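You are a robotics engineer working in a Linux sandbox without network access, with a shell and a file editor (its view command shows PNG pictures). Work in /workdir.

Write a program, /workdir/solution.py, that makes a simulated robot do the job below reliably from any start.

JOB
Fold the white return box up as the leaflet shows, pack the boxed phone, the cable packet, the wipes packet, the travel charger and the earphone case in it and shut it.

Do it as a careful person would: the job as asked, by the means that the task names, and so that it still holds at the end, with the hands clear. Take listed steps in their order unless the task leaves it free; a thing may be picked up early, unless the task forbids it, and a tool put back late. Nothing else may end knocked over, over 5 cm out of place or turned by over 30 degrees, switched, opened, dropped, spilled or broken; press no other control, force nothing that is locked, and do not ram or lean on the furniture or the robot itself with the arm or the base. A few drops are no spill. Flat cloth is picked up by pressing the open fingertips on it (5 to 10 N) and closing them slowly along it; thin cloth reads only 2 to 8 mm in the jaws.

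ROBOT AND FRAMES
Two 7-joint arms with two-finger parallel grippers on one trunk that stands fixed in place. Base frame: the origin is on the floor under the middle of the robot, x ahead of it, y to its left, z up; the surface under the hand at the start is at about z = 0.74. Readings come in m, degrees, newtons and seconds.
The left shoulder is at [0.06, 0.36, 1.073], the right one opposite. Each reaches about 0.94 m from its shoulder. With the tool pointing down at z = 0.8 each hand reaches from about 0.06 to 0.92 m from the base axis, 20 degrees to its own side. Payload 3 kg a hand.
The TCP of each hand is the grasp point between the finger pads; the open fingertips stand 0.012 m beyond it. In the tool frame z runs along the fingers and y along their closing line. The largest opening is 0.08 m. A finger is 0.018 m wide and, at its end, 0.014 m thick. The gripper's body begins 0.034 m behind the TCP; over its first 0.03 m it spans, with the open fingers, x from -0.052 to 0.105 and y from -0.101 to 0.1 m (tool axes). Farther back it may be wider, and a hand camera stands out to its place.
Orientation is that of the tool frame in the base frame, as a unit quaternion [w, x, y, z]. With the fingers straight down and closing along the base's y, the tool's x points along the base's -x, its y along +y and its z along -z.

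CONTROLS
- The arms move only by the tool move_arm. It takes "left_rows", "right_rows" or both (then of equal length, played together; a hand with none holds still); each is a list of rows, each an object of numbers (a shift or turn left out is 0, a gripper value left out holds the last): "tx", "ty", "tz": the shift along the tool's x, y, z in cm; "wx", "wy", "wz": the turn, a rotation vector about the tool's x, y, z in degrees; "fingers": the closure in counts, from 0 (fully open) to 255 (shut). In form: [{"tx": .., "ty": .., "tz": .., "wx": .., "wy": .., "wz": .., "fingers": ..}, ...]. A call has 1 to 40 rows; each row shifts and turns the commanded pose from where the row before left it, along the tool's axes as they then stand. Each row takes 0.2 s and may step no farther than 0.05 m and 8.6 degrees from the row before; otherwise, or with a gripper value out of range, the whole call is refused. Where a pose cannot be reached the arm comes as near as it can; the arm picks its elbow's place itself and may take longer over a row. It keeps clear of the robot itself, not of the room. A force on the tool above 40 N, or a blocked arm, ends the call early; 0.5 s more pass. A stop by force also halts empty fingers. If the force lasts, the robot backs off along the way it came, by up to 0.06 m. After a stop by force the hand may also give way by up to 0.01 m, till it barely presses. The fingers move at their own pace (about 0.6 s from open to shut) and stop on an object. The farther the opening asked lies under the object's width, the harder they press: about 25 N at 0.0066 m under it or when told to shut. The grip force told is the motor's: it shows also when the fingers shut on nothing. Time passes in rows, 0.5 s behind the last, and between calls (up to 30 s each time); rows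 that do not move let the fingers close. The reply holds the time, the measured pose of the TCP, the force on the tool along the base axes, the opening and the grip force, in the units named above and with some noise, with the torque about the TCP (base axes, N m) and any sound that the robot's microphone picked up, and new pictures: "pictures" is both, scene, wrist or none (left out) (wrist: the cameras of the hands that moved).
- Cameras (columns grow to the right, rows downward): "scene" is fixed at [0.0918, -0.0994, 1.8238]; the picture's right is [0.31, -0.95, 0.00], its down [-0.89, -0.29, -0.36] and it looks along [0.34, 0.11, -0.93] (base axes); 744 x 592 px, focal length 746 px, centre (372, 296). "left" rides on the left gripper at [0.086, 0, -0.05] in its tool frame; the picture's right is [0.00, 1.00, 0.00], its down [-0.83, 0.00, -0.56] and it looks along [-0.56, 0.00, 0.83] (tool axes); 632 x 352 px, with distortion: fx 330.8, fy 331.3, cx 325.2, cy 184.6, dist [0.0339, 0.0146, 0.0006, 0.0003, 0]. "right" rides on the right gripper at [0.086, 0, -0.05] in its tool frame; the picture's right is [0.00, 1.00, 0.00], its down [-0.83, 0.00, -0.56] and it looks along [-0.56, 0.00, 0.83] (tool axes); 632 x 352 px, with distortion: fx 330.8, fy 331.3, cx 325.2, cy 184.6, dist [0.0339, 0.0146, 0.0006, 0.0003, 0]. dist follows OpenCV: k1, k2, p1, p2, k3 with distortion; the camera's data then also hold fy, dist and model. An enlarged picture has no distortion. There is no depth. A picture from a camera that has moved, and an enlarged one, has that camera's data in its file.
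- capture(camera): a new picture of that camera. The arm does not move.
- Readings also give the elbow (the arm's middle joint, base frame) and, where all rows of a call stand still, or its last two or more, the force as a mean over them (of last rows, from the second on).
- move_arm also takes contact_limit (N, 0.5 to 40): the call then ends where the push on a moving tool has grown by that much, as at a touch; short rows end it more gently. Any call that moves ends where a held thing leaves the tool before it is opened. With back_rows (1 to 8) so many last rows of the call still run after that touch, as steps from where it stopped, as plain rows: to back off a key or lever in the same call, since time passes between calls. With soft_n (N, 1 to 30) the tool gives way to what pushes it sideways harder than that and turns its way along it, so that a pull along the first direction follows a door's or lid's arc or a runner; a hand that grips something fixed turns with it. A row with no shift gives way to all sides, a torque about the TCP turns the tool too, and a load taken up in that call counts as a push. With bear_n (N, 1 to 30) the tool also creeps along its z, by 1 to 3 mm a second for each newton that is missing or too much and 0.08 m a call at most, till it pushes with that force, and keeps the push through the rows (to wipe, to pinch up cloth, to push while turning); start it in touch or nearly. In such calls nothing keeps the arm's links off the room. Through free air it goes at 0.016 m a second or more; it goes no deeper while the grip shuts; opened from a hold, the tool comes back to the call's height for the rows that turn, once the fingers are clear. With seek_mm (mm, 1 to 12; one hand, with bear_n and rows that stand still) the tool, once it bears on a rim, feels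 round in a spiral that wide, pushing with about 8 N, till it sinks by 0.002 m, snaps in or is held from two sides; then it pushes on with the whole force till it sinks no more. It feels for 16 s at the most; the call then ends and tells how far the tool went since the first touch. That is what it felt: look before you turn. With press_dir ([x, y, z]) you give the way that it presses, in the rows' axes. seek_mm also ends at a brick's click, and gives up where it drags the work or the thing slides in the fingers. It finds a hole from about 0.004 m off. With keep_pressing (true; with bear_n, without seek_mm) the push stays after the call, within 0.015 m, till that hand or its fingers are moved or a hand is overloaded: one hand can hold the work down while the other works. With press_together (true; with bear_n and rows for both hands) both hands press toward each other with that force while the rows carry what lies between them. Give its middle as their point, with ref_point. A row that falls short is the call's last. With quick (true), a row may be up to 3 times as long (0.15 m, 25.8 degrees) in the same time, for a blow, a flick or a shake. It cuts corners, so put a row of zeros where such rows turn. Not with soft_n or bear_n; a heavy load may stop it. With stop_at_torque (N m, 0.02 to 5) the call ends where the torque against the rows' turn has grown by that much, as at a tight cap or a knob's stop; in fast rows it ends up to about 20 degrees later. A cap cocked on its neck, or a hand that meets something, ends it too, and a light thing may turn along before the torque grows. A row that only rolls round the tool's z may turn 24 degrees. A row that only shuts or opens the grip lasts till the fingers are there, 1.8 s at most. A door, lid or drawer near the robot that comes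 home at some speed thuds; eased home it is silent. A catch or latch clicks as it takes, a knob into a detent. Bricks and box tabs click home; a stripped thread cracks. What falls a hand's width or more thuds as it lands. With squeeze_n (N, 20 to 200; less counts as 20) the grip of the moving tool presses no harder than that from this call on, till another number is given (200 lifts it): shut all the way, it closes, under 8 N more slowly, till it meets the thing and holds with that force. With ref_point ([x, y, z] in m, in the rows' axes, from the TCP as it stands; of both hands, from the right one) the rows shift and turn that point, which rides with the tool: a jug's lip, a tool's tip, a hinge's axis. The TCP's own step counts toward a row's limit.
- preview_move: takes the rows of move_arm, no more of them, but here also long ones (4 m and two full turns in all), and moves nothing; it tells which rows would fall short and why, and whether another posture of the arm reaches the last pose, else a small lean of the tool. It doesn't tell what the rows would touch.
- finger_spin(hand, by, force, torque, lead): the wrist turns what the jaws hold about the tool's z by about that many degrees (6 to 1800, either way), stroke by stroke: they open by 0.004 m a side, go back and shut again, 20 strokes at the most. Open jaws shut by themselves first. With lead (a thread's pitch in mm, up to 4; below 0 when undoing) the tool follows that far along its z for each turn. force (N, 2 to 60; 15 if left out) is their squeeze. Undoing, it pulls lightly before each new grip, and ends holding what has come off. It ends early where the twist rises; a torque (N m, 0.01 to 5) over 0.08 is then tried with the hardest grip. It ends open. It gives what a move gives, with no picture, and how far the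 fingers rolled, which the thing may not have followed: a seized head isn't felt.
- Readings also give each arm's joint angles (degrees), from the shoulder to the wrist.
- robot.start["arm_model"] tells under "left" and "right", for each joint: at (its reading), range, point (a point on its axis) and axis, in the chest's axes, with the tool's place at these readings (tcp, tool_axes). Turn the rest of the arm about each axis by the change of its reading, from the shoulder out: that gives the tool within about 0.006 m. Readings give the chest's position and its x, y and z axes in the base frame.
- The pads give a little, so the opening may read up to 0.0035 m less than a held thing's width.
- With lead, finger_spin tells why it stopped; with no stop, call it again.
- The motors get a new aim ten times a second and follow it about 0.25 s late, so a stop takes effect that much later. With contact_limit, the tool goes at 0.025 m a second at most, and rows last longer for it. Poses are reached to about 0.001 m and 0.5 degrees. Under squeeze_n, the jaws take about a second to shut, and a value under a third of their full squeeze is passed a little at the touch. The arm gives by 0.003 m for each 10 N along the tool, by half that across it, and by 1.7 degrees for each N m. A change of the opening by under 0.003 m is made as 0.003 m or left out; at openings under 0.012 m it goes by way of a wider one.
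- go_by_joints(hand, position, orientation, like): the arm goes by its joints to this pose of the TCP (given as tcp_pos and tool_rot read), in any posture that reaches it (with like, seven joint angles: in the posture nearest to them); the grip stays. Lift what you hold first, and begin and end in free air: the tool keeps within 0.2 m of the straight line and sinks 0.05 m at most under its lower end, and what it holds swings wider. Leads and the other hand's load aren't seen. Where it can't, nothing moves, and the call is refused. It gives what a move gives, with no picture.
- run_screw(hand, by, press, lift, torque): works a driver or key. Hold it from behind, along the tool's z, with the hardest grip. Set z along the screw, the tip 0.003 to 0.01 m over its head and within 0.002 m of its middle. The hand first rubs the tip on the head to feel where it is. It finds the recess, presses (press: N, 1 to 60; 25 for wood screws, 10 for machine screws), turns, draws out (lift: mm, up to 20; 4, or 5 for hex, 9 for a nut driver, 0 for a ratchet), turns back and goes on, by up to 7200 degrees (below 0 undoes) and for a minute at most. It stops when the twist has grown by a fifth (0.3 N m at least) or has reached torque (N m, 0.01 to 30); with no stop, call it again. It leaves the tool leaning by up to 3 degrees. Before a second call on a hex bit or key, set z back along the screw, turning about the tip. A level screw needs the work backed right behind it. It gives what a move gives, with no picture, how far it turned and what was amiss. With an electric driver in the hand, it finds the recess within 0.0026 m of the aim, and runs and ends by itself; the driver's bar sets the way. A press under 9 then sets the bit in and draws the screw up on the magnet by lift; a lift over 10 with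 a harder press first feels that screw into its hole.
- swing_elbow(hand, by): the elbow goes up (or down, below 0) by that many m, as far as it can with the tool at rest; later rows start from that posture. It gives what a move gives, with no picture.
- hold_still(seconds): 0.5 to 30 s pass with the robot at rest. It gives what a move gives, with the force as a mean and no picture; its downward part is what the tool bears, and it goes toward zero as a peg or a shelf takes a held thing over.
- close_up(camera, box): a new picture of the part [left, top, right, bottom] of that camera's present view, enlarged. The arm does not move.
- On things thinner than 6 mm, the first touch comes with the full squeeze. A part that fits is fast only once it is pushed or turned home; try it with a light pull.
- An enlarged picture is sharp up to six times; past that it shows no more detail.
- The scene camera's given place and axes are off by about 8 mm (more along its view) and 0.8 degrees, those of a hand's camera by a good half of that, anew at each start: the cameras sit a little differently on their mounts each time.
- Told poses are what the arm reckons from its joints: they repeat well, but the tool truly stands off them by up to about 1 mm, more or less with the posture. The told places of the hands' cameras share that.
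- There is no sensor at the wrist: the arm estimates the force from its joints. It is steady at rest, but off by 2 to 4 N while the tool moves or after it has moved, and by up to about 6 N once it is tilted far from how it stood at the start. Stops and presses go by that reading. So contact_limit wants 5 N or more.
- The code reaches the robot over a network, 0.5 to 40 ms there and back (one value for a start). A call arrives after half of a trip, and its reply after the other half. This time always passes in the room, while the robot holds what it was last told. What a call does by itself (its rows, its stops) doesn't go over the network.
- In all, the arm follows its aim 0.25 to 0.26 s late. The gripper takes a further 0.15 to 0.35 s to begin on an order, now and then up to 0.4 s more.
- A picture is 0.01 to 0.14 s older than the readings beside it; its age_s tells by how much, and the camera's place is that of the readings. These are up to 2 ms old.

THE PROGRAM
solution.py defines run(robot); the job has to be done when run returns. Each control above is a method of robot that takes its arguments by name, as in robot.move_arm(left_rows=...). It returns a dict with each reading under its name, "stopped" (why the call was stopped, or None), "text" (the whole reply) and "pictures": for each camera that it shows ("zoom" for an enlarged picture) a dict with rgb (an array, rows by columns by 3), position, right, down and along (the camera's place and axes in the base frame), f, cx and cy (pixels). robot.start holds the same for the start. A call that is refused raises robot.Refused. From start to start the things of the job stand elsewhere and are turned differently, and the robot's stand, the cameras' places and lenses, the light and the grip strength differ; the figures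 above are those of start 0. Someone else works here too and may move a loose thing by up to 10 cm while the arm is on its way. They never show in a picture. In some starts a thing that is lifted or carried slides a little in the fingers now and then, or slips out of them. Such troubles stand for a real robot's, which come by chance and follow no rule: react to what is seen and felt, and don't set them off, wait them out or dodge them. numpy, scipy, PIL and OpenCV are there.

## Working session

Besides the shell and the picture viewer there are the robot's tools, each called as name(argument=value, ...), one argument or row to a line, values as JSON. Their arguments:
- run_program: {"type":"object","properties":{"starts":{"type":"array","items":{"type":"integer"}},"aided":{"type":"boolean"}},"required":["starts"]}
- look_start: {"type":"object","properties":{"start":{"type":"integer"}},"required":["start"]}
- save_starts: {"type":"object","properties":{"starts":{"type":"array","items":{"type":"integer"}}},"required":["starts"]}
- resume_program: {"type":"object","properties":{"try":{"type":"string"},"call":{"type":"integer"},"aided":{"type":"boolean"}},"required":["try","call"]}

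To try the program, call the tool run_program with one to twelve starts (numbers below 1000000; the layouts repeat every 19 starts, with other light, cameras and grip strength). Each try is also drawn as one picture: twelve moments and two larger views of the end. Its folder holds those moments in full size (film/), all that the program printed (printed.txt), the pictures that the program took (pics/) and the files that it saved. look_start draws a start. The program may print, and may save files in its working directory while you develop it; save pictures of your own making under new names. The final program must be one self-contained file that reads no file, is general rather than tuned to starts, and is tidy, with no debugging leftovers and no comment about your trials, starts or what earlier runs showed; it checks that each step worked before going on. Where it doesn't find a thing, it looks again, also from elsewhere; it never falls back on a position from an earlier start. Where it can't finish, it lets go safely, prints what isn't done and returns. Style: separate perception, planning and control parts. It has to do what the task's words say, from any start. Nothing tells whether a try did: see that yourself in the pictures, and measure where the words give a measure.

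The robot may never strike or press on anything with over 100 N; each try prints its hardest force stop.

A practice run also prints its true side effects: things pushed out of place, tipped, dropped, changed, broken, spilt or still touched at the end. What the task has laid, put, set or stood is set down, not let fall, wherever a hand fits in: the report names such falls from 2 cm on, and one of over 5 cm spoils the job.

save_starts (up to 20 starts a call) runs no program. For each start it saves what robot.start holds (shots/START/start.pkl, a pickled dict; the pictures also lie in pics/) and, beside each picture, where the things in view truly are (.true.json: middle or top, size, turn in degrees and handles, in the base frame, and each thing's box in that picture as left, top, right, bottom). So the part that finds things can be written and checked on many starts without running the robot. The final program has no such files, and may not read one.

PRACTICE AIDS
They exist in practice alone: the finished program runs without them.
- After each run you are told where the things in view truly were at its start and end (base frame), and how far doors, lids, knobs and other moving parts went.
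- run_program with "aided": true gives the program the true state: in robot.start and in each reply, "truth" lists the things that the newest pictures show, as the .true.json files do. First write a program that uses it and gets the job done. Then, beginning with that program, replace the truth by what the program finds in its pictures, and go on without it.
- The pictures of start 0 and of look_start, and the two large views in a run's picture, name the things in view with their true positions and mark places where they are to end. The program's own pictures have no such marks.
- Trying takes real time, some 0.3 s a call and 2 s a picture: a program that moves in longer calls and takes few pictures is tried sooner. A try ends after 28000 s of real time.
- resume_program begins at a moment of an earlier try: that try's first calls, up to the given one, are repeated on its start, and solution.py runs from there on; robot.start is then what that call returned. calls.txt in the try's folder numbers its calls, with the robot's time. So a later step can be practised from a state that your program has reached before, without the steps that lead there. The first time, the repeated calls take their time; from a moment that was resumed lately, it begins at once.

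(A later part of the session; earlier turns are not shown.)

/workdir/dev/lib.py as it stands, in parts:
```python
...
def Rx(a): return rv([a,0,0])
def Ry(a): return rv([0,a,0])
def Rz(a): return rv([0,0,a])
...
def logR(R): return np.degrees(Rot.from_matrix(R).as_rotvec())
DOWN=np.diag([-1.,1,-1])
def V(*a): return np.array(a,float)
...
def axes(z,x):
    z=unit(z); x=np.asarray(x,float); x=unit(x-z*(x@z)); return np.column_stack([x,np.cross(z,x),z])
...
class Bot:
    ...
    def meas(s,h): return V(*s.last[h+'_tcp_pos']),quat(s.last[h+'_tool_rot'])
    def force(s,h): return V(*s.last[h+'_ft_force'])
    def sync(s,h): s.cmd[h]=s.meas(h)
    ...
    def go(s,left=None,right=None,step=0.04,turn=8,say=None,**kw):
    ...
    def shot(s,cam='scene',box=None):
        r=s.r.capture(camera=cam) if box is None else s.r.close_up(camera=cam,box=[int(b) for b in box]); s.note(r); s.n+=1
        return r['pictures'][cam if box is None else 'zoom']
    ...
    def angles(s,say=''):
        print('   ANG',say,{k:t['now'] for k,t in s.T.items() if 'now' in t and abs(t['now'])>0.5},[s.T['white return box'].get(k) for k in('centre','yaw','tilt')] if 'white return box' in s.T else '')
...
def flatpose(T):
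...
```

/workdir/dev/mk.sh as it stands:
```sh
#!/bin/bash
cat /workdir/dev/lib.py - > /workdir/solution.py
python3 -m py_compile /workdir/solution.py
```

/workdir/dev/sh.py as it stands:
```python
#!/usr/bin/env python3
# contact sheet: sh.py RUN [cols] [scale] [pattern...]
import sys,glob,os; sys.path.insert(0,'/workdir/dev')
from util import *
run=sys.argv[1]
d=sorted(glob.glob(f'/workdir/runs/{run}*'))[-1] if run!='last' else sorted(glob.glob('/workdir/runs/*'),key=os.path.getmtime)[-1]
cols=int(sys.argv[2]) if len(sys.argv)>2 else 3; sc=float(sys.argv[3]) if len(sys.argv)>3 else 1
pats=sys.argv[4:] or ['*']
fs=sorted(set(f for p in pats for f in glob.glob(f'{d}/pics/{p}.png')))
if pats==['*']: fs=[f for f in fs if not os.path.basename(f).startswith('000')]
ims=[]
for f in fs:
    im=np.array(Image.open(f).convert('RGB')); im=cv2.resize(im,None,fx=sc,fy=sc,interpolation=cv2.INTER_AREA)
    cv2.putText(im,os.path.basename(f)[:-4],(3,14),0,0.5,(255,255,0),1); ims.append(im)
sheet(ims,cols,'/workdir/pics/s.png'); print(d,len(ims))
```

```bash
cd /workdir; dev/mk.sh <<'E'
def run(robot):
    b=Bot(robot); c,B=V(0.5022,-0.0136,0.74),Rz(176.63)
    W=lambda *p:c+B@V(*p); D=lambda *p:B@V(*p)
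    RL=axes([0,0,-1],D(1,0,0)); y=0
    def at(a,r): 
        a=np.radians(a); return W(.1015+r*np.cos(a)+.009,y,.0015+r*np.sin(a)+.0124-.0013)
    def look(say): 
        p=B.T@(b.meas('left')[0]-c); F=B.T@b.force('left'); F2=B.T@b.force('right'); b.shot('left'); print(say,'p',p,'F',F,'FR',F2,end=''); b.angles()
    r1=.1633-.009-.1015
    for pre in (.006,.009):
        r0=r1-pre
        b.go(left=[(at(0,r1+.004),RL)],step=.002)
        b.go(left=[(at(0,r0),RL)]+[(None,None)]*3,step=.001); look(f'pre{pre}')
        a0=0
        for a in (2,4,7,10,15,20):
            b.go(left=[(at(x,r0),RL) for x in np.linspace(a0,a,4)]+[(None,None)]*3); look(a); a0=a
            if a>=4 and b.T['right side']['now']<a/4: break
        else: return
        b.go(left=[(at(a,r1+.004),RL)],step=.002)
E
```

```text
(no output)
```

resume_program(
  try="008_start8",
  call=5,
  aided=true,
)

```text
start 8: the program ran to its end; ended at 38 s after 22 calls; force stops 0; side effects: rb box is still touched; picture: runs/009_start8/film.png
truly, at the start (base frame, m): white return box middle [0.502, -0.014, 0.741], turned 177.0 degrees; boxed phone middle [0.452, 0.429, 0.748], turned -30.0 degrees; white return box inside top [0.502, -0.015, 0.743], turned 177.0 degrees; cable packet middle [0.37, 0.25, 0.75], turned -161.0 degrees; wipes packet middle [0.507, -0.411, 0.749], turned -101.0 degrees; travel charger middle [0.595, -0.471, 0.751], turned -32.0 degrees; earphone case middle [0.358, -0.402, 0.751], turned -89.0 degrees; white return box lid flap middle [0.484, -0.323, 0.741], turned to 0.0 degrees (shut 90.0, open 0.0); white return box lid middle [0.49, -0.225, 0.741], turned to 0.0 degrees (shut 90.0, open 0.0); white return box left lid wing middle [0.607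, -0.235, 0.741], turned to 0.0 degrees (shut 90.0, open 0.0); white return box right front ear middle [0.381, 0.101, 0.741], turned to -0.0 degrees (shut 90.0, open 0.0); white return box right side middle [0.374, -0.006, 0.741], turned to 0.0 degrees (shut 90.0, open 0.0); white return box front wall middle [0.509, 0.094, 0.741], turned to -0.0 degrees (shut 90.0, open 0.0); white return box wall top middle [0.51, 0.124, 0.741], turned to -0.0 degrees (shut 90.0, open 0.0); white return box inner wall middle [0.512, 0.153, 0.741], turned to -0.0 degrees (shut 90.0, open 0.0); white return box right lid wing middle [0.372, -0.221, 0.741], turned to 0.0 degrees (shut 90.0, open 0.0)
truly, at the end (base frame, m): white return box middle [0.504, -0.013, 0.741], turned 177.0 degrees; boxed phone middle [0.452, 0.429, 0.748], turned -30.0 degrees; white return box inside top [0.504, -0.015, 0.743], turned 177.0 degrees; white return box right side middle [0.376, -0.006, 0.742], turned to 1.2 degrees (shut 90.0, open 0.0); white return box left side middle [0.632, -0.021, 0.741], turned to 0.1 degrees (shut 90.0, open 0.0); white return box right back ear middle [0.37, -0.113, 0.742], turned to 0.0 degrees (shut 90.0, open 0.0); white return box right front ear middle [0.383, 0.102, 0.742], turned to -0.0 degrees (shut 90.0, open 0.0); white return box left back ear middle [0.625, -0.129, 0.742], turned to 0.1 degrees (shut 90.0, open 0.0); white return box left front ear middle [0.639, 0.086, 0.742], turned to 0.0 degrees (shut 90.0, open 0.0); white return box back wall middle [0.498, -0.122, 0.741], turned to 0.1 degrees (shut 90.0, open 0.0); white return box front wall middle [0.511, 0.095, 0.742], turned to 0.0 degrees (shut 90.0, open 0.0); white return box wall top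 middle [0.513, 0.124, 0.742], turned to -0.0 degrees (shut 90.0, open 0.0); white return box inner wall middle [0.514, 0.154, 0.742], turned to -0.0 degrees (shut 90.0, open 0.0); white return box right lid wing middle [0.374, -0.221, 0.742], turned to -0.0 degrees (shut 90.0, open 0.0); white return box lid middle [0.491, -0.224, 0.742], turned to -0.0 degrees (shut 90.0, open 0.0); leaflet middle [0.867, -0.074, 0.873], turned -91.0 degrees
truly, parts that move: white return box lid flap turns from 90 (shut) to 0 (open) degrees: 0 at the start, 0 to 0 on the way, 0 at the end; white return box lid turns from 90 (shut) to 0 (open) degrees: 0 at the start, 0 to 0 on the way, -0 at the end; white return box left lid wing turns from 90 (shut) to 0 (open) degrees: 0 at the start, 0 to 0 on the way, 0 at the end; white return box right front ear turns from 90 (shut) to 0 (open) degrees: -0 at the start, -0 to -0 on the way, -0 at the end; white return box right side turns from 90 (shut) to 0 (open) degrees: 0 at the start, 0 to 4.7 on the way, 1.2 at the end; white return box front wall turns from 90 (shut) to 0 (open) degrees: -0 at the start, -0 to -0 on the way, 0 at the end; white return box wall top turns from 90 (shut) to 0 (open) degrees: -0 at the start, -0 to -0 on the way, -0 at the end; white return box inner wall turns from 90 (shut) to 0 (open) degrees: -0 at the start, -0 to -0 on the way, -0 at the end
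pre0.006 p [ 0.1627 -0.      0.0126] F [18.1919  2.3735  2.8   ] FR [-2.3548  0.8631 20.5   ]   ANG  {} [[0.502, -0.014, 0.741], 177.0, 0]
2 p [ 0.1625 -0.0001  0.0126] F [15.4907  2.3146 -0.2   ] FR [-2.4488  0.7574 20.6   ]   ANG  {} [[0.502, -0.014, 0.741], 177.0, 0]
4 p [ 0.1626 -0.0005  0.0139] F [12.8542  1.1576 -2.8   ] FR [-2.7424  0.6399 20.4   ]   ANG  {'right side': 1.4} [[0.503, -0.014, 0.741], 177.0, 0]
7 p [ 0.1624 -0.0005  0.0161] F [12.4078  1.9327 -2.1   ] FR [-3.1299  0.4167 20.4   ]   ANG  {'right side': 3.9} [[0.503, -0.014, 0.741], 177.0, 0]
10 p [ 0.1621 -0.0007  0.0187] F [13.365   2.6903 -2.    ] FR [-3.6055 -0.012  20.5   ]   ANG  {'right side': 4.7} [[0.503, -0.014, 0.741], 177.0, 0]
15 p [ 0.1556 -0.0007  0.0239] F [-1.333   0.5225  0.1   ] FR [-3.1123  0.1173 20.9   ]   ANG  {'right side': 0.6} [[0.503, -0.013, 0.741], 177.0, 0]
pre0.009 p [ 0.162  -0.0003  0.0125] F [20.9521 -1.9718  6.6   ] FR [-5.0677 -0.6991 19.5   ]   ANG  {} [[0.503, -0.013, 0.741], 177.0, 0]
2 p [ 0.1614 -0.0004  0.0125] F [19.4605 -0.4568  2.2   ] FR [-6.6414 -1.1925 19.4   ]   ANG  {} [[0.504, -0.013, 0.741], 177.0, 0]
4 p [ 0.161  -0.0004  0.0125] F [17.9631 -0.545   0.8   ] FR [-7.3284 -1.4333 19.1   ]   ANG  {} [[0.504, -0.013, 0.741], 177.0, 0]
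```

```bash
cd /workdir; dev/mk.sh <<'E'
def run(robot):
    b=Bot(robot); c,B=flatpose(b.T)
    W=lambda *p:c+B@V(*p); D=lambda *p:B@V(*p)
    R0=axes([0,0,-1],D(1,0,0)); RR=R0@Ry(38)
    t=np.radians(3.5); RL=axes(D(-np.sin(t),0,-np.cos(t)),D(0,-1,0))
    y=0
    s=np.sign(RL[:,1]@D(1,0,0)); off=RL@V(0,s*.04,.0124)   # pad's lower edge
    def at(a,r): 
        a=np.radians(a); return W(.1015+r*np.cos(a),y,.0015+r*np.sin(a)-.0004)-off
    b.go(left=[(W(.135,y-.1,.15),RL,0.08),(W(.135,y,.08),RL)],right=[(W(-.085,y+.1,.15),R0,0.08),(W(-.085,y,.08),RR)])
    b.go(left=[(at(0,.06)+[0,0,.015],RL)],right=[(W(-.085,y,.035),RR)],step=.02)
    b.go(left=[(at(0,.06),RL)],right=[(W(-.085,y,.021),RR)],step=.003)
    b.go(right=[(None,None)]*3,bear_n=20,keep_pressing=True); b.sync('right')
    def look(say): 
        p=B.T@(b.meas('left')[0]+off-c); F=B.T@b.force('left'); F2=B.T@b.force('right'); b.shot('left'); print(say,'p',p,'F',F,'FR',F2,end=''); b.angles()
    r1=.053
    for pre in (.004,.006):
        r0=r1-pre
        b.go(left=[(at(0,r1+.004),RL)],step=.002)
        b.go(left=[(at(0,r0),RL)]+[(None,None)]*3,step=.001); look(f'pre{pre}')
        a0=0
        for a in (4,7,10,15,20,30,40):
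            b.go(left=[(at(x,r0),RL) for x in np.linspace(a0,a,4)]+[(None,None)]*3); look(a); a0=a
            if a>=7 and b.T['right side']['now']<a/4: break
        else: 
            b.go(left=[(at(30,r1+.02),RL)],step=.003); look('rel'); return
        b.go(left=[(at(a,r1+.004),RL)],step=.002)
E
```

```text
(no output)
```

run_program(
  starts=[8],
  aided=true,
)

```text
start 8: the program ran to its end; ended at 47 s after 39 calls; force stops 0; side effects: rb box is still touched; picture: runs/010_start8/film.png
truly, at the start (base frame, m): white return box middle [0.502, -0.014, 0.741], turned 177.0 degrees; boxed phone middle [0.452, 0.429, 0.748], turned -30.0 degrees; white return box inside top [0.502, -0.015, 0.743], turned 177.0 degrees; cable packet middle [0.37, 0.25, 0.75], turned -161.0 degrees; wipes packet middle [0.507, -0.411, 0.749], turned -101.0 degrees; travel charger middle [0.595, -0.471, 0.751], turned -32.0 degrees; earphone case middle [0.358, -0.402, 0.751], turned -89.0 degrees; white return box lid flap middle [0.484, -0.323, 0.741], turned to 0.0 degrees (shut 90.0, open 0.0); white return box lid middle [0.49, -0.225, 0.741], turned to 0.0 degrees (shut 90.0, open 0.0); white return box left lid wing middle [0.607, -0.235, 0.741], turned to 0.0 degrees (shut 90.0, open 0.0); white return box right front ear middle [0.381, 0.101, 0.741], turned to -0.0 degrees (shut 90.0, open 0.0); white return box right side middle [0.374, -0.006, 0.741], turned to 0.0 degrees (shut 90.0, open 0.0); white return box front wall middle [0.509, 0.094, 0.741], turned to -0.0 degrees (shut 90.0, open 0.0); white return box wall top middle [0.51, 0.124, 0.741], turned to -0.0 degrees (shut 90.0, open 0.0); white return box inner wall middle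 [0.512, 0.153, 0.741], turned to -0.0 degrees (shut 90.0, open 0.0); white return box right lid wing middle [0.372, -0.221, 0.741], turned to 0.0 degrees (shut 90.0, open 0.0)
truly, at the end (base frame, m): white return box middle [0.502, -0.013, 0.741], turned 177.0 degrees; boxed phone middle [0.452, 0.429, 0.748], turned -30.0 degrees; white return box inside top [0.502, -0.015, 0.743], turned 177.0 degrees; travel charger middle [0.595, -0.471, 0.751], turned -32.0 degrees; white return box right side middle [0.375, -0.006, 0.749], turned to 17.2 degrees (shut 90.0, open 0.0); white return box left side middle [0.63, -0.021, 0.742], turned to 1.0 degrees (shut 90.0, open 0.0); white return box right back ear middle [0.369, -0.113, 0.749], turned to 0.0 degrees (shut 90.0, open 0.0); white return box right front ear middle [0.382, 0.102, 0.749], turned to -0.0 degrees (shut 90.0, open 0.0); white return box left back ear middle [0.623, -0.129, 0.742], turned to 0.0 degrees (shut 90.0, open 0.0); white return box left front ear middle [0.636, 0.086, 0.742], turned to 0.0 degrees (shut 90.0, open 0.0); white return box back wall middle [0.495, -0.122, 0.741], turned to 0.1 degrees (shut 90.0, open 0.0); white return box front wall middle [0.508, 0.095, 0.742], turned to 0.0 degrees (shut 90.0, open 0.0); white return box wall top middle [0.51, 0.124, 0.742], turned to -0.0 degrees (shut 90.0, open 0.0); white return box inner wall middle [0.512, 0.154, 0.742], turned to -0.0 degrees (shut 90.0, open 0.0); white return box left lid wing middle [0.606, -0.235, 0.742], turned to 0.3 degrees (shut 90.0, open 0.0); white return box right lid wing middle [0.372, -0.221, 0.742], turned to -0.0 degrees (shut 90.0, open 0.0)
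truly, parts that move: white return box lid flap turns from 90 (shut) to 0 (open) degrees: 0 at the start, 0 to 0 on the way, 0 at the end; white return box lid turns from 90 (shut) to 0 (open) degrees: 0 at the start, 0 to 0 on the way, 0 at the end; white return box left lid wing turns from 90 (shut) to 0 (open) degrees: 0 at the start, 0 to 0.3 on the way, 0.3 at the end; white return box right front ear turns from 90 (shut) to 0 (open) degrees: -0 at the start, -0 to -0 on the way, -0 at the end; white return box right side turns from 90 (shut) to 0 (open) degrees: 0 at the start, 0 to 41.5 on the way, 17.2 at the end; white return box front wall turns from 90 (shut) to 0 (open) degrees: -0 at the start, -0 to -0 on the way, 0 at the end; white return box wall top turns from 90 (shut) to 0 (open) degrees: -0 at the start, -0 to -0 on the way, -0 at the end; white return box inner wall turns from 90 (shut) to 0 (open) degrees: -0 at the start, -0 to -0 on the way, -0 at the end
53 2.5   ] FR [-8.0978 -0.2762 18.3   ]   ANG  {} [[0.502, -0.014, 0.741], 177.0, 0]
4 p [0.1538 0.0008 0.0028] F [ 7.4636  0.8399 -0.6   ] FR [-8.0097 -0.0706 18.3   ]   ANG  {'right side': 2.2} [[0.502, -0.014, 0.741], 177.0, 0]
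7 p [0.1537 0.0004 0.0046] F [10.7284  3.2358 -1.9   ] FR [-8.2035 -0.1822 18.1   ]   ANG  {'right side': 4.4} [[0.502, -0.014, 0.741], 177.0, 0]
10 p [0.1534 0.0003 0.0069] F [ 7.9392  1.2686 -3.6   ] FR [-8.2035 -0.1822 18.2   ]   ANG  {'right side': 6.8} [[0.502, -0.014, 0.741], 177.0, 0]
15 p [0.1528 0.0004 0.0111] F [10.4584  1.0161 -3.2   ] FR [-8.1976 -0.282  18.2   ]   ANG  {'right side': 10.4} [[0.502, -0.014, 0.742], 177.0, 0]
20 p [0.1523 0.0005 0.0152] F [11.7444  1.2921 -3.5   ] FR [-8.2915 -0.3877 18.4   ]   ANG  {'right side': 12.6, 'left side': 0.7} [[0.502, -0.014, 0.743], 177.0, 1]
30 p [0.144  0.0002 0.0247] F [ 2.2138  1.5327 -1.7   ] FR [-7.8922 -0.3642 17.7   ]   ANG  {'right side': 4.5, 'left side': 1.0} [[0.502, -0.014, 0.741], 177.0, 0]
pre0.006 p [0.1537 0.0011 0.0002] F [14.4808  4.1578  5.5   ] FR [-8.4853 -0.4993 16.9   ]   ANG  {'right side': 6.2, 'left side': 1.0} [[0.502, -0.014, 0.741], 177.0, 0]
4 p [0.1535 0.0011 0.0013] F [15.203   3.7996 -0.1   ] FR [-8.4794 -0.5991 17.1   ]   ANG  {'right side': 7.0, 'left side': 1.0} [[0.502, -0.014, 0.741], 177.0, 0]
7 p [0.1533 0.0009 0.004 ] F [10.8459  1.2393 -2.8   ] FR [-8.4794 -0.5991 17.2   ]   ANG  {'right side': 10.0, 'left side': 1.0} [[0.502, -0.013, 0.741], 177.0, 0]
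10 p [0.1527 0.0009 0.0065] F [10.4877  2.2199 -3.2   ] FR [-8.5734 -0.7048 17.2   ]   ANG  {'right side': 12.8, 'left side': 1.0} [[0.502, -0.013, 0.741], 177.0, 0]
15 p [0.1518 0.0005 0.0099] F [12.2435 -0.3814 -1.8   ] FR [-8.5734 -0.7048 17.    ]   ANG  {'right side': 16.9, 'left side': 1.0} [[0.502, -0.013, 0.741], 177.0, 0]
20 p [0.1505 0.0006 0.014 ] F [14.7451 -0.3344 -2.9   ] FR [-8.7789 -0.6168 16.9   ]   ANG  {'right side': 21.3, 'left side': 1.0} [[0.502, -0.013, 0.741], 177.0, 0]
30 p [0.1466 0.0005 0.0221] F [11.4743  0.7754 -1.3   ] FR [-8.7731 -0.7166 16.9   ]   ANG  {'right side': 31.5, 'left side': 1.0} [[0.502, -0.013, 0.741], 177.0, 0]
40 p [0.1413 0.0005 0.0293] F [10.8401 -0.3638  1.2   ] FR [-8.7789 -0.6168 17.    ]   ANG  {'right side': 41.5, 'left side': 1.0} [[0.502, -0.013, 0.741], 177.0, 0]
rel p [0.165  0.0005 0.0356] F [-0.9044  1.7499 -0.9   ] FR [-7.7807 -0.558  18.3   ]   ANG  {'right side': 17.2, 'left side': 1.0} [[0.502, -0.013, 0.741], 177.0, 0]
```

```bash
cd /workdir; dev/mk.sh <<'E'
def run(robot):
    b=Bot(robot); c,B=V(0.5022,-0.0136,0.74),Rz(176.63)
    W=lambda *p:c+B@V(*p); D=lambda *p:B@V(*p)
    RL=axes([0,0,-1],D(1,0,0)); y=0
    def at(a,r): 
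        a=np.radians(a); return W(.1015+r*np.cos(a)+.009*(1 if a<2.4 else 1)+.0015,y,.003+r*np.sin(a)+.0124)
    def look(say): 
        F=B.T@b.force('left'); b.shot('left'); print(say,'F',F,end=''); b.angles()
    p=b.meas('left')[0]
    b.go(left=[(p+[0,0,.06],None),(W(.19,0,.1),RL,.04),(W(.19,0,.04),RL)])
    b.go(left=[(at(3,.075),RL),(at(3,.05),RL)],step=.004)
    low=5
    for top in (60,90,90,120,150,175):
        b.go(left=[(at(low,.045),RL)],step=.005)
        b.go(left=[(at(a,.042),RL) for a in range(low,top+1,5)]+[(None,None)]*4); look(top)
        if top==150: robot.hold_still(seconds=10)
        b.go(left=[(at(a,.042),RL) for a in range(top,low,-10)]+[(at(low,.065),RL)]); look('rel')
        if top==150: robot.hold_still(seconds=20); look('rel+20')
E
```

```text
(no output)
```

resume_program(
  try="010_start8",
  call=39,
  aided=true,
)

```text
start 8: the program ran to its end; ended at 145 s after 35 calls; force stops 0; side effects: rb box is still touched; picture: runs/011_start8/film.png
truly, at the start (base frame, m): white return box middle [0.502, -0.014, 0.741], turned 177.0 degrees; boxed phone middle [0.452, 0.429, 0.748], turned -30.0 degrees; white return box inside top [0.502, -0.015, 0.743], turned 177.0 degrees; cable packet middle [0.37, 0.25, 0.75], turned -161.0 degrees; wipes packet middle [0.507, -0.411, 0.749], turned -101.0 degrees; travel charger middle [0.595, -0.471, 0.751], turned -32.0 degrees; earphone case middle [0.358, -0.402, 0.751], turned -89.0 degrees; white return box lid flap middle [0.484, -0.323, 0.741], turned to 0.0 degrees (shut 90.0, open 0.0); white return box lid middle [0.49, -0.225, 0.741], turned to 0.0 degrees (shut 90.0, open 0.0); white return box left lid wing middle [0.607, -0.235, 0.741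], turned to 0.0 degrees (shut 90.0, open 0.0); white return box right front ear middle [0.381, 0.101, 0.741], turned to -0.0 degrees (shut 90.0, open 0.0); white return box right side middle [0.374, -0.006, 0.741], turned to 0.0 degrees (shut 90.0, open 0.0); white return box front wall middle [0.509, 0.094, 0.741], turned to -0.0 degrees (shut 90.0, open 0.0); white return box wall top middle [0.51, 0.124, 0.741], turned to -0.0 degrees (shut 90.0, open 0.0); white return box inner wall middle [0.512, 0.153, 0.741], turned to -0.0 degrees (shut 90.0, open 0.0); white return box right lid wing middle [0.372, -0.221, 0.741], turned to 0.0 degrees (shut 90.0, open 0.0)
truly, at the end (base frame, m): white return box middle [0.501, -0.013, 0.741], turned 177.0 degrees; boxed phone middle [0.452, 0.429, 0.748], turned -30.0 degrees; white return box inside top [0.501, -0.015, 0.743], turned 177.0 degrees; travel charger middle [0.595, -0.471, 0.751], turned -32.0 degrees; white return box left side middle [0.629, -0.02, 0.742], turned to 0.9 degrees (shut 90.0, open 0.0); white return box right side middle [0.4, -0.007, 0.768], turned to 91.5 degrees (shut 90.0, open 0.0); white return box right front ear middle [0.389, 0.096, 0.769], turned to -36.0 degrees (shut 90.0, open 0.0); white return box right back ear middle [0.377, -0.108, 0.768], turned to -35.6 degrees (shut 90.0, open 0.0); white return box left back ear middle [0.622, -0.128, 0.742], turned to 0.1 degrees (shut 90.0, open 0.0); white return box left front ear middle [0.635, 0.087, 0.742], turned to 0.0 degrees (shut 90.0, open 0.0); white return box back wall middle [0.495, -0.121, 0.742], turned to 0.1 degrees (shut 90.0, open 0.0); white return box front wall middle [0.507, 0.095, 0.742], turned to 0.0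 degrees (shut 90.0, open 0.0); white return box wall top middle [0.509, 0.125, 0.742], turned to -0.0 degrees (shut 90.0, open 0.0); white return box inner wall middle [0.511, 0.154, 0.742], turned to -0.0 degrees (shut 90.0, open 0.0); white return box left lid wing middle [0.606, -0.234, 0.742], turned to 0.3 degrees (shut 90.0, open 0.0); white return box right lid wing middle [0.371, -0.22, 0.742], turned to -0.0 degrees (shut 90.0, open 0.0)
truly, parts that move: white return box lid flap turns from 90 (shut) to 0 (open) degrees: 0 at the start, 0 to 0 on the way, 0 at the end; white return box lid turns from 90 (shut) to 0 (open) degrees: 0 at the start, 0 to 0 on the way, 0 at the end; white return box left lid wing turns from 90 (shut) to 0 (open) degrees: 0 at the start, 0 to 0.3 on the way, 0.3 at the end; white return box right front ear turns from 90 (shut) to 0 (open) degrees: -0 at the start, -71.5 to -0 on the way, -36 at the end; white return box right side turns from 90 (shut) to 0 (open) degrees: 0 at the start, 0 to 160.4 on the way, 91.5 at the end; white return box front wall turns from 90 (shut) to 0 (open) degrees: -0 at the start, -0 to -0 on the way, 0 at the end; white return box wall top turns from 90 (shut) to 0 (open) degrees: -0 at the start, -0 to -0 on the way, -0 at the end; white return box inner wall turns from 90 (shut) to 0 (open) degrees: -0 at the start, -0 to -0 on the way, -0 at the end
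60 F [ 4.0165  1.5388 -3.3   ]   ANG  {'right side': 65.2, 'left side': 1.0} [[0.502, -0.013, 0.742], 177.0, 0]
rel F [0.6164 3.1417 0.    ]   ANG  {'right side': 28.8, 'left side': 1.0} [[0.502, -0.013, 0.741], 177.0, 0]
90 F [ 3.3765  0.4993 -2.9   ]   ANG  {'right side': 89.7, 'left side': 1.0} [[0.502, -0.013, 0.742], 177.0, 1]
rel F [-1.3977  1.6206 -1.3   ]   ANG  {'right side': 45.6, 'left side': 1.0} [[0.502, -0.013, 0.741], 177.0, 0]
90 F [ 2.7129  1.5622 -0.2   ]   ANG  {'right side': 90.9, 'left side': 0.9} [[0.501, -0.013, 0.741], 177.0, 0]
rel F [-0.9866  1.4445 -2.    ]   ANG  {'right side': 48.8, 'left side': 0.9} [[0.501, -0.013, 0.741], 177.0, 0]
120 F [3.4234 1.4037 1.6   ]   ANG  {'right side': 119.2, 'left side': 0.9} [[0.501, -0.013, 0.741], 177.0, 0]
rel F [ 0.505  -0.0704 -1.2   ]   ANG  {'right side': 62.2, 'left side': 0.9} [[0.501, -0.013, 0.741], 177.0, 0]
150 F [7.763  0.8578 7.7   ]   ANG  {'right side': 144.4, 'left side': 0.9, 'right back ear': -21.4, 'right front ear': -21.5} [[0.501, -0.013, 0.741], 177.0, 0]
rel F [-0.2702  1.1862 -2.5   ]   ANG  {'right side': 86.3, 'left side': 0.9, 'right back ear': -11.1, 'right front ear': -11.1} [[0.501, -0.013, 0.741], 177.0, 0]
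rel+20 F [-0.2702  1.1862 -2.5   ]   ANG  {'right side': 86.3, 'left side': 0.9, 'right back ear': -11.1, 'right front ear': -11.1} [[0.501, -0.013, 0.741], 177.0, 0]
175 F [ 8.7206 -6.8993 24.2   ]   ANG  {'right side': 160.4, 'left side': 0.9, 'right back ear': -70.8, 'right front ear': -71.5} [[0.501, -0.013, 0.741], 177.0, 0]
rel F [-0.3641  1.0805 -1.4   ]   ANG  {'right side': 91.5, 'left side': 0.9, 'right back ear': -35.6, 'right front ear': -36.0} [[0.501, -0.013, 0.741], 177.0, 0]
```

```bash
cd /workdir; dev/mk.sh <<'E'
def run(robot):
    b=Bot(robot); c,B=V(0.5022,-0.0136,0.74),Rz(176.63)
    W=lambda *p:c+B@V(*p); D=lambda *p:B@V(*p)
    RL=axes([0,0,-1],D(1,0,0)); y=0
    def at(a,r): 
        a=np.radians(a); return W(.1015+r*np.cos(a)+.009+.0015,y,.003+r*np.sin(a)+.0124)
    def look(say): 
        b.shot('left'); print(say,b.T['right side']['now'],b.T['right back ear']['now'],end=' | ')
    p=b.meas('left')[0]
    b.go(left=[(p+[0,0,.06],None),(W(.19,0,.1),RL,.04),(W(.19,0,.04),RL)])
    b.go(left=[(at(3,.075),RL),(at(3,.05),RL)],step=.004)
    low=5
    for top,hold in ((90,0),(90,5),(90,10),(90,20),(90,60),(90,120),(110,0),(110,30),(130,0),(130,10),(130,30)):
        b.go(left=[(at(low,.045),RL)],step=.005)
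        b.go(left=[(at(a,.042),RL) for a in list(range(low,top,10))+[top]]+[(None,None)]*2); look(f'\n{top} hold {hold}')
        while hold>0: robot.hold_still(seconds=min(hold,30)); hold-=30
        b.go(left=[(at(a,.042),RL) for a in range(top,low,-10)]+[(at(low,.065),RL)]); look('rel')
    for k in range(3): robot.hold_still(seconds=30)
    look('later')
E
```

```text
(no output)
```

resume_program(
  try="010_start8",
  call=39,
  aided=true,
)

```text
start 8: the program ran to its end; ended at 516 s after 73 calls; force stops 0; side effects: rb box is still touched; picture: runs/012_start8/film.png
truly, at the start (base frame, m): white return box middle [0.502, -0.014, 0.741], turned 177.0 degrees; boxed phone middle [0.452, 0.429, 0.748], turned -30.0 degrees; white return box inside top [0.502, -0.015, 0.743], turned 177.0 degrees; cable packet middle [0.37, 0.25, 0.75], turned -161.0 degrees; wipes packet middle [0.507, -0.411, 0.749], turned -101.0 degrees; travel charger middle [0.595, -0.471, 0.751], turned -32.0 degrees; earphone case middle [0.358, -0.402, 0.751], turned -89.0 degrees; white return box lid flap middle [0.484, -0.323, 0.741], turned to 0.0 degrees (shut 90.0, open 0.0); white return box lid middle [0.49, -0.225, 0.741], turned to 0.0 degrees (shut 90.0, open 0.0); white return box left lid wing middle [0.607, -0.235, 0.741], turned to 0.0 degrees (shut 90.0, open 0.0); white return box right front ear middle [0.381, 0.101, 0.741], turned to -0.0 degrees (shut 90.0, open 0.0); white return box right side middle [0.374, -0.006, 0.741], turned to 0.0 degrees (shut 90.0, open 0.0); white return box front wall middle [0.509, 0.094, 0.741], turned to -0.0 degrees (shut 90.0, open 0.0); white return box wall top middle [0.51, 0.124, 0.741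], turned to -0.0 degrees (shut 90.0, open 0.0); white return box inner wall middle [0.512, 0.153, 0.741], turned to -0.0 degrees (shut 90.0, open 0.0); white return box right lid wing middle [0.372, -0.221, 0.741], turned to 0.0 degrees (shut 90.0, open 0.0)
truly, at the end (base frame, m): white return box middle [0.5, -0.012, 0.741], turned 177.0 degrees; boxed phone middle [0.452, 0.429, 0.748], turned -30.0 degrees; white return box inside top [0.5, -0.014, 0.743], turned 177.0 degrees; travel charger middle [0.595, -0.471, 0.751], turned -32.0 degrees; white return box left side middle [0.628, -0.02, 0.742], turned to 0.7 degrees (shut 90.0, open 0.0); white return box right side middle [0.392, -0.006, 0.767], turned to 76.7 degrees (shut 90.0, open 0.0); white return box left back ear middle [0.621, -0.127, 0.742], turned to 0.0 degrees (shut 90.0, open 0.0); white return box left front ear middle [0.634, 0.088, 0.742], turned to -0.0 degrees (shut 90.0, open 0.0); white return box right back ear middle [0.386, -0.114, 0.767], turned to 0.0 degrees (shut 90.0, open 0.0); white return box back wall middle [0.494, -0.12, 0.741], turned to 0.1 degrees (shut 90.0, open 0.0); white return box front wall middle [0.506, 0.096, 0.742], turned to 0.0 degrees (shut 90.0, open 0.0); white return box wall top middle [0.508, 0.126, 0.742], turned to -0.0 degrees (shut 90.0, open 0.0); white return box inner wall middle [0.509, 0.155, 0.742], turned to -0.0 degrees (shut 90.0, open 0.0); white return box left lid wing middle [0.605, -0.233, 0.742], turned to 0.2 degrees (shut 90.0, open 0.0); white return box right lid wing middle [0.37, -0.22, 0.742], turned to -0.0 degrees (shut 90.0, open 0.0); white return box lid middle [0.488, -0.223, 0.742], turned to -0.1 degrees (shut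 90.0, open 0.0)
truly, parts that move: white return box lid flap turns from 90 (shut) to 0 (open) degrees: 0 at the start, 0 to 0 on the way, 0 at the end; white return box lid turns from 90 (shut) to 0 (open) degrees: 0 at the start, -0.1 to 0 on the way, -0.1 at the end; white return box left lid wing turns from 90 (shut) to 0 (open) degrees: 0 at the start, 0 to 0.3 on the way, 0.2 at the end; white return box right front ear turns from 90 (shut) to 0 (open) degrees: -0 at the start, -0 to -0 on the way, -0 at the end; white return box right side turns from 90 (shut) to 0 (open) degrees: 0 at the start, 0 to 129.7 on the way, 76.7 at the end; white return box front wall turns from 90 (shut) to 0 (open) degrees: -0 at the start, -0 to -0 on the way, 0 at the end; white return box wall top turns from 90 (shut) to 0 (open) degrees: -0 at the start, -0 to -0 on the way, -0 at the end; white return box inner wall turns from 90 (shut) to 0 (open) degrees: -0 at the start, -0 to -0 on the way, -0 at the end

90 hold 0 89.5 0.0 | rel 44.7 0.0 | 
90 hold 5 90.6 0.0 | rel 51.7 0.0 | 
90 hold 10 91.5 0.0 | rel 53.0 0.0 | 
90 hold 20 91.8 0.0 | rel 53.2 0.0 | 
90 hold 60 91.9 0.0 | rel 53.4 0.0 | 
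90 hold 120 92.3 0.0 | rel 53.5 0.0 | 
110 hold 0 111.2 0.0 | rel 58.7 0.0 | 
110 hold 30 111.4 0.0 | rel 65.2 0.0 | 
130 hold 0 129.6 0.0 | rel 70.4 0.0 | 
130 hold 10 129.7 0.0 | rel 76.7 0.0 | 
130 hold 30 129.6 0.0 | rel 76.8 0.0 | later 76.7 0.0 |
```

```bash
cd /workdir; ls -la --time-style=full-iso runs/012_start8 runs/011_start8 | cut -c30-
```

```text
4096 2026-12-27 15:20:12.982445553 +0000 .
4096 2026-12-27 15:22:44.910452816 +0000 ..
1377 1970-01-01 00:00:00.000000000 +0000 calls.txt
4096 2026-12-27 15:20:12.974445553 +0000 film
6574 1970-01-01 00:00:00.000000000 +0000 film.png
4096 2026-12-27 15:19:45.284087751 +0000 pics
1718 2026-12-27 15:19:45.290444229 +0000 printed.txt
6139 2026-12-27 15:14:20.661313216 +0000 solution.py



4096 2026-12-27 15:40:28.970503685 +0000 .
4096 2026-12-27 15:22:44.910452816 +0000 ..
2169 1970-01-01 00:00:00.000000000 +0000 calls.txt
4096 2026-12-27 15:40:28.934503683 +0000 film
8760 1970-01-01 00:00:00.000000000 +0000 film.png
4096 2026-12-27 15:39:44.174015634 +0000 pics
 442 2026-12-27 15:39:44.182501544 +0000 printed.txt
6264 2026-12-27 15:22:44.919879079 +0000 solution.py
```

```bash
cd /workdir; dev/mk.sh <<'E'
def run(robot):
    b=Bot(robot)
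    P=V(.56,.36,.74) if b.T['white return box']['yaw']>175 else None
    if P is None:
        for k in range(2): robot.hold_still(seconds=20)
        print(time.time()); return
    P=V(.66,.34,.74)
    b.go(left=[(P+[0,0,.1],DOWN,0.0)])
    for name,R,z0,z1 in [('y65',DOWN@Ry(65),.045,.014),('y80',DOWN@Ry(80),.085,.03),('y-30',DOWN@Ry(-30),.035,.012),('y-45',DOWN@Ry(-45),.06,.03),('x40',DOWN@Rx(40),.048,.02),('x-40',DOWN@Rx(-40),.048,.02)]:
        if name.startswith('y6') or name.startswith('y8'): R=Rz(180-60)@R; Q=V(.62,.28,.74)
        else: Q=P
        b.go(left=[(Q+[0,0,z0+.03],R)]); b.go(left=[(Q+[0,0,z0],R)],step=.01)
        r=b.go(left=[(Q+[0,0,z1],R)],step=0.002,contact_limit=8)
        p,Rm=b.meas('left'); print('RES',name,p[2]-.74,logR(Rm@R.T),b.last['left_ft_torque'])
        b.go(left=[(Q+[0,0,.1],None)])
    print(time.time())
E
```

```text
(no output)
```

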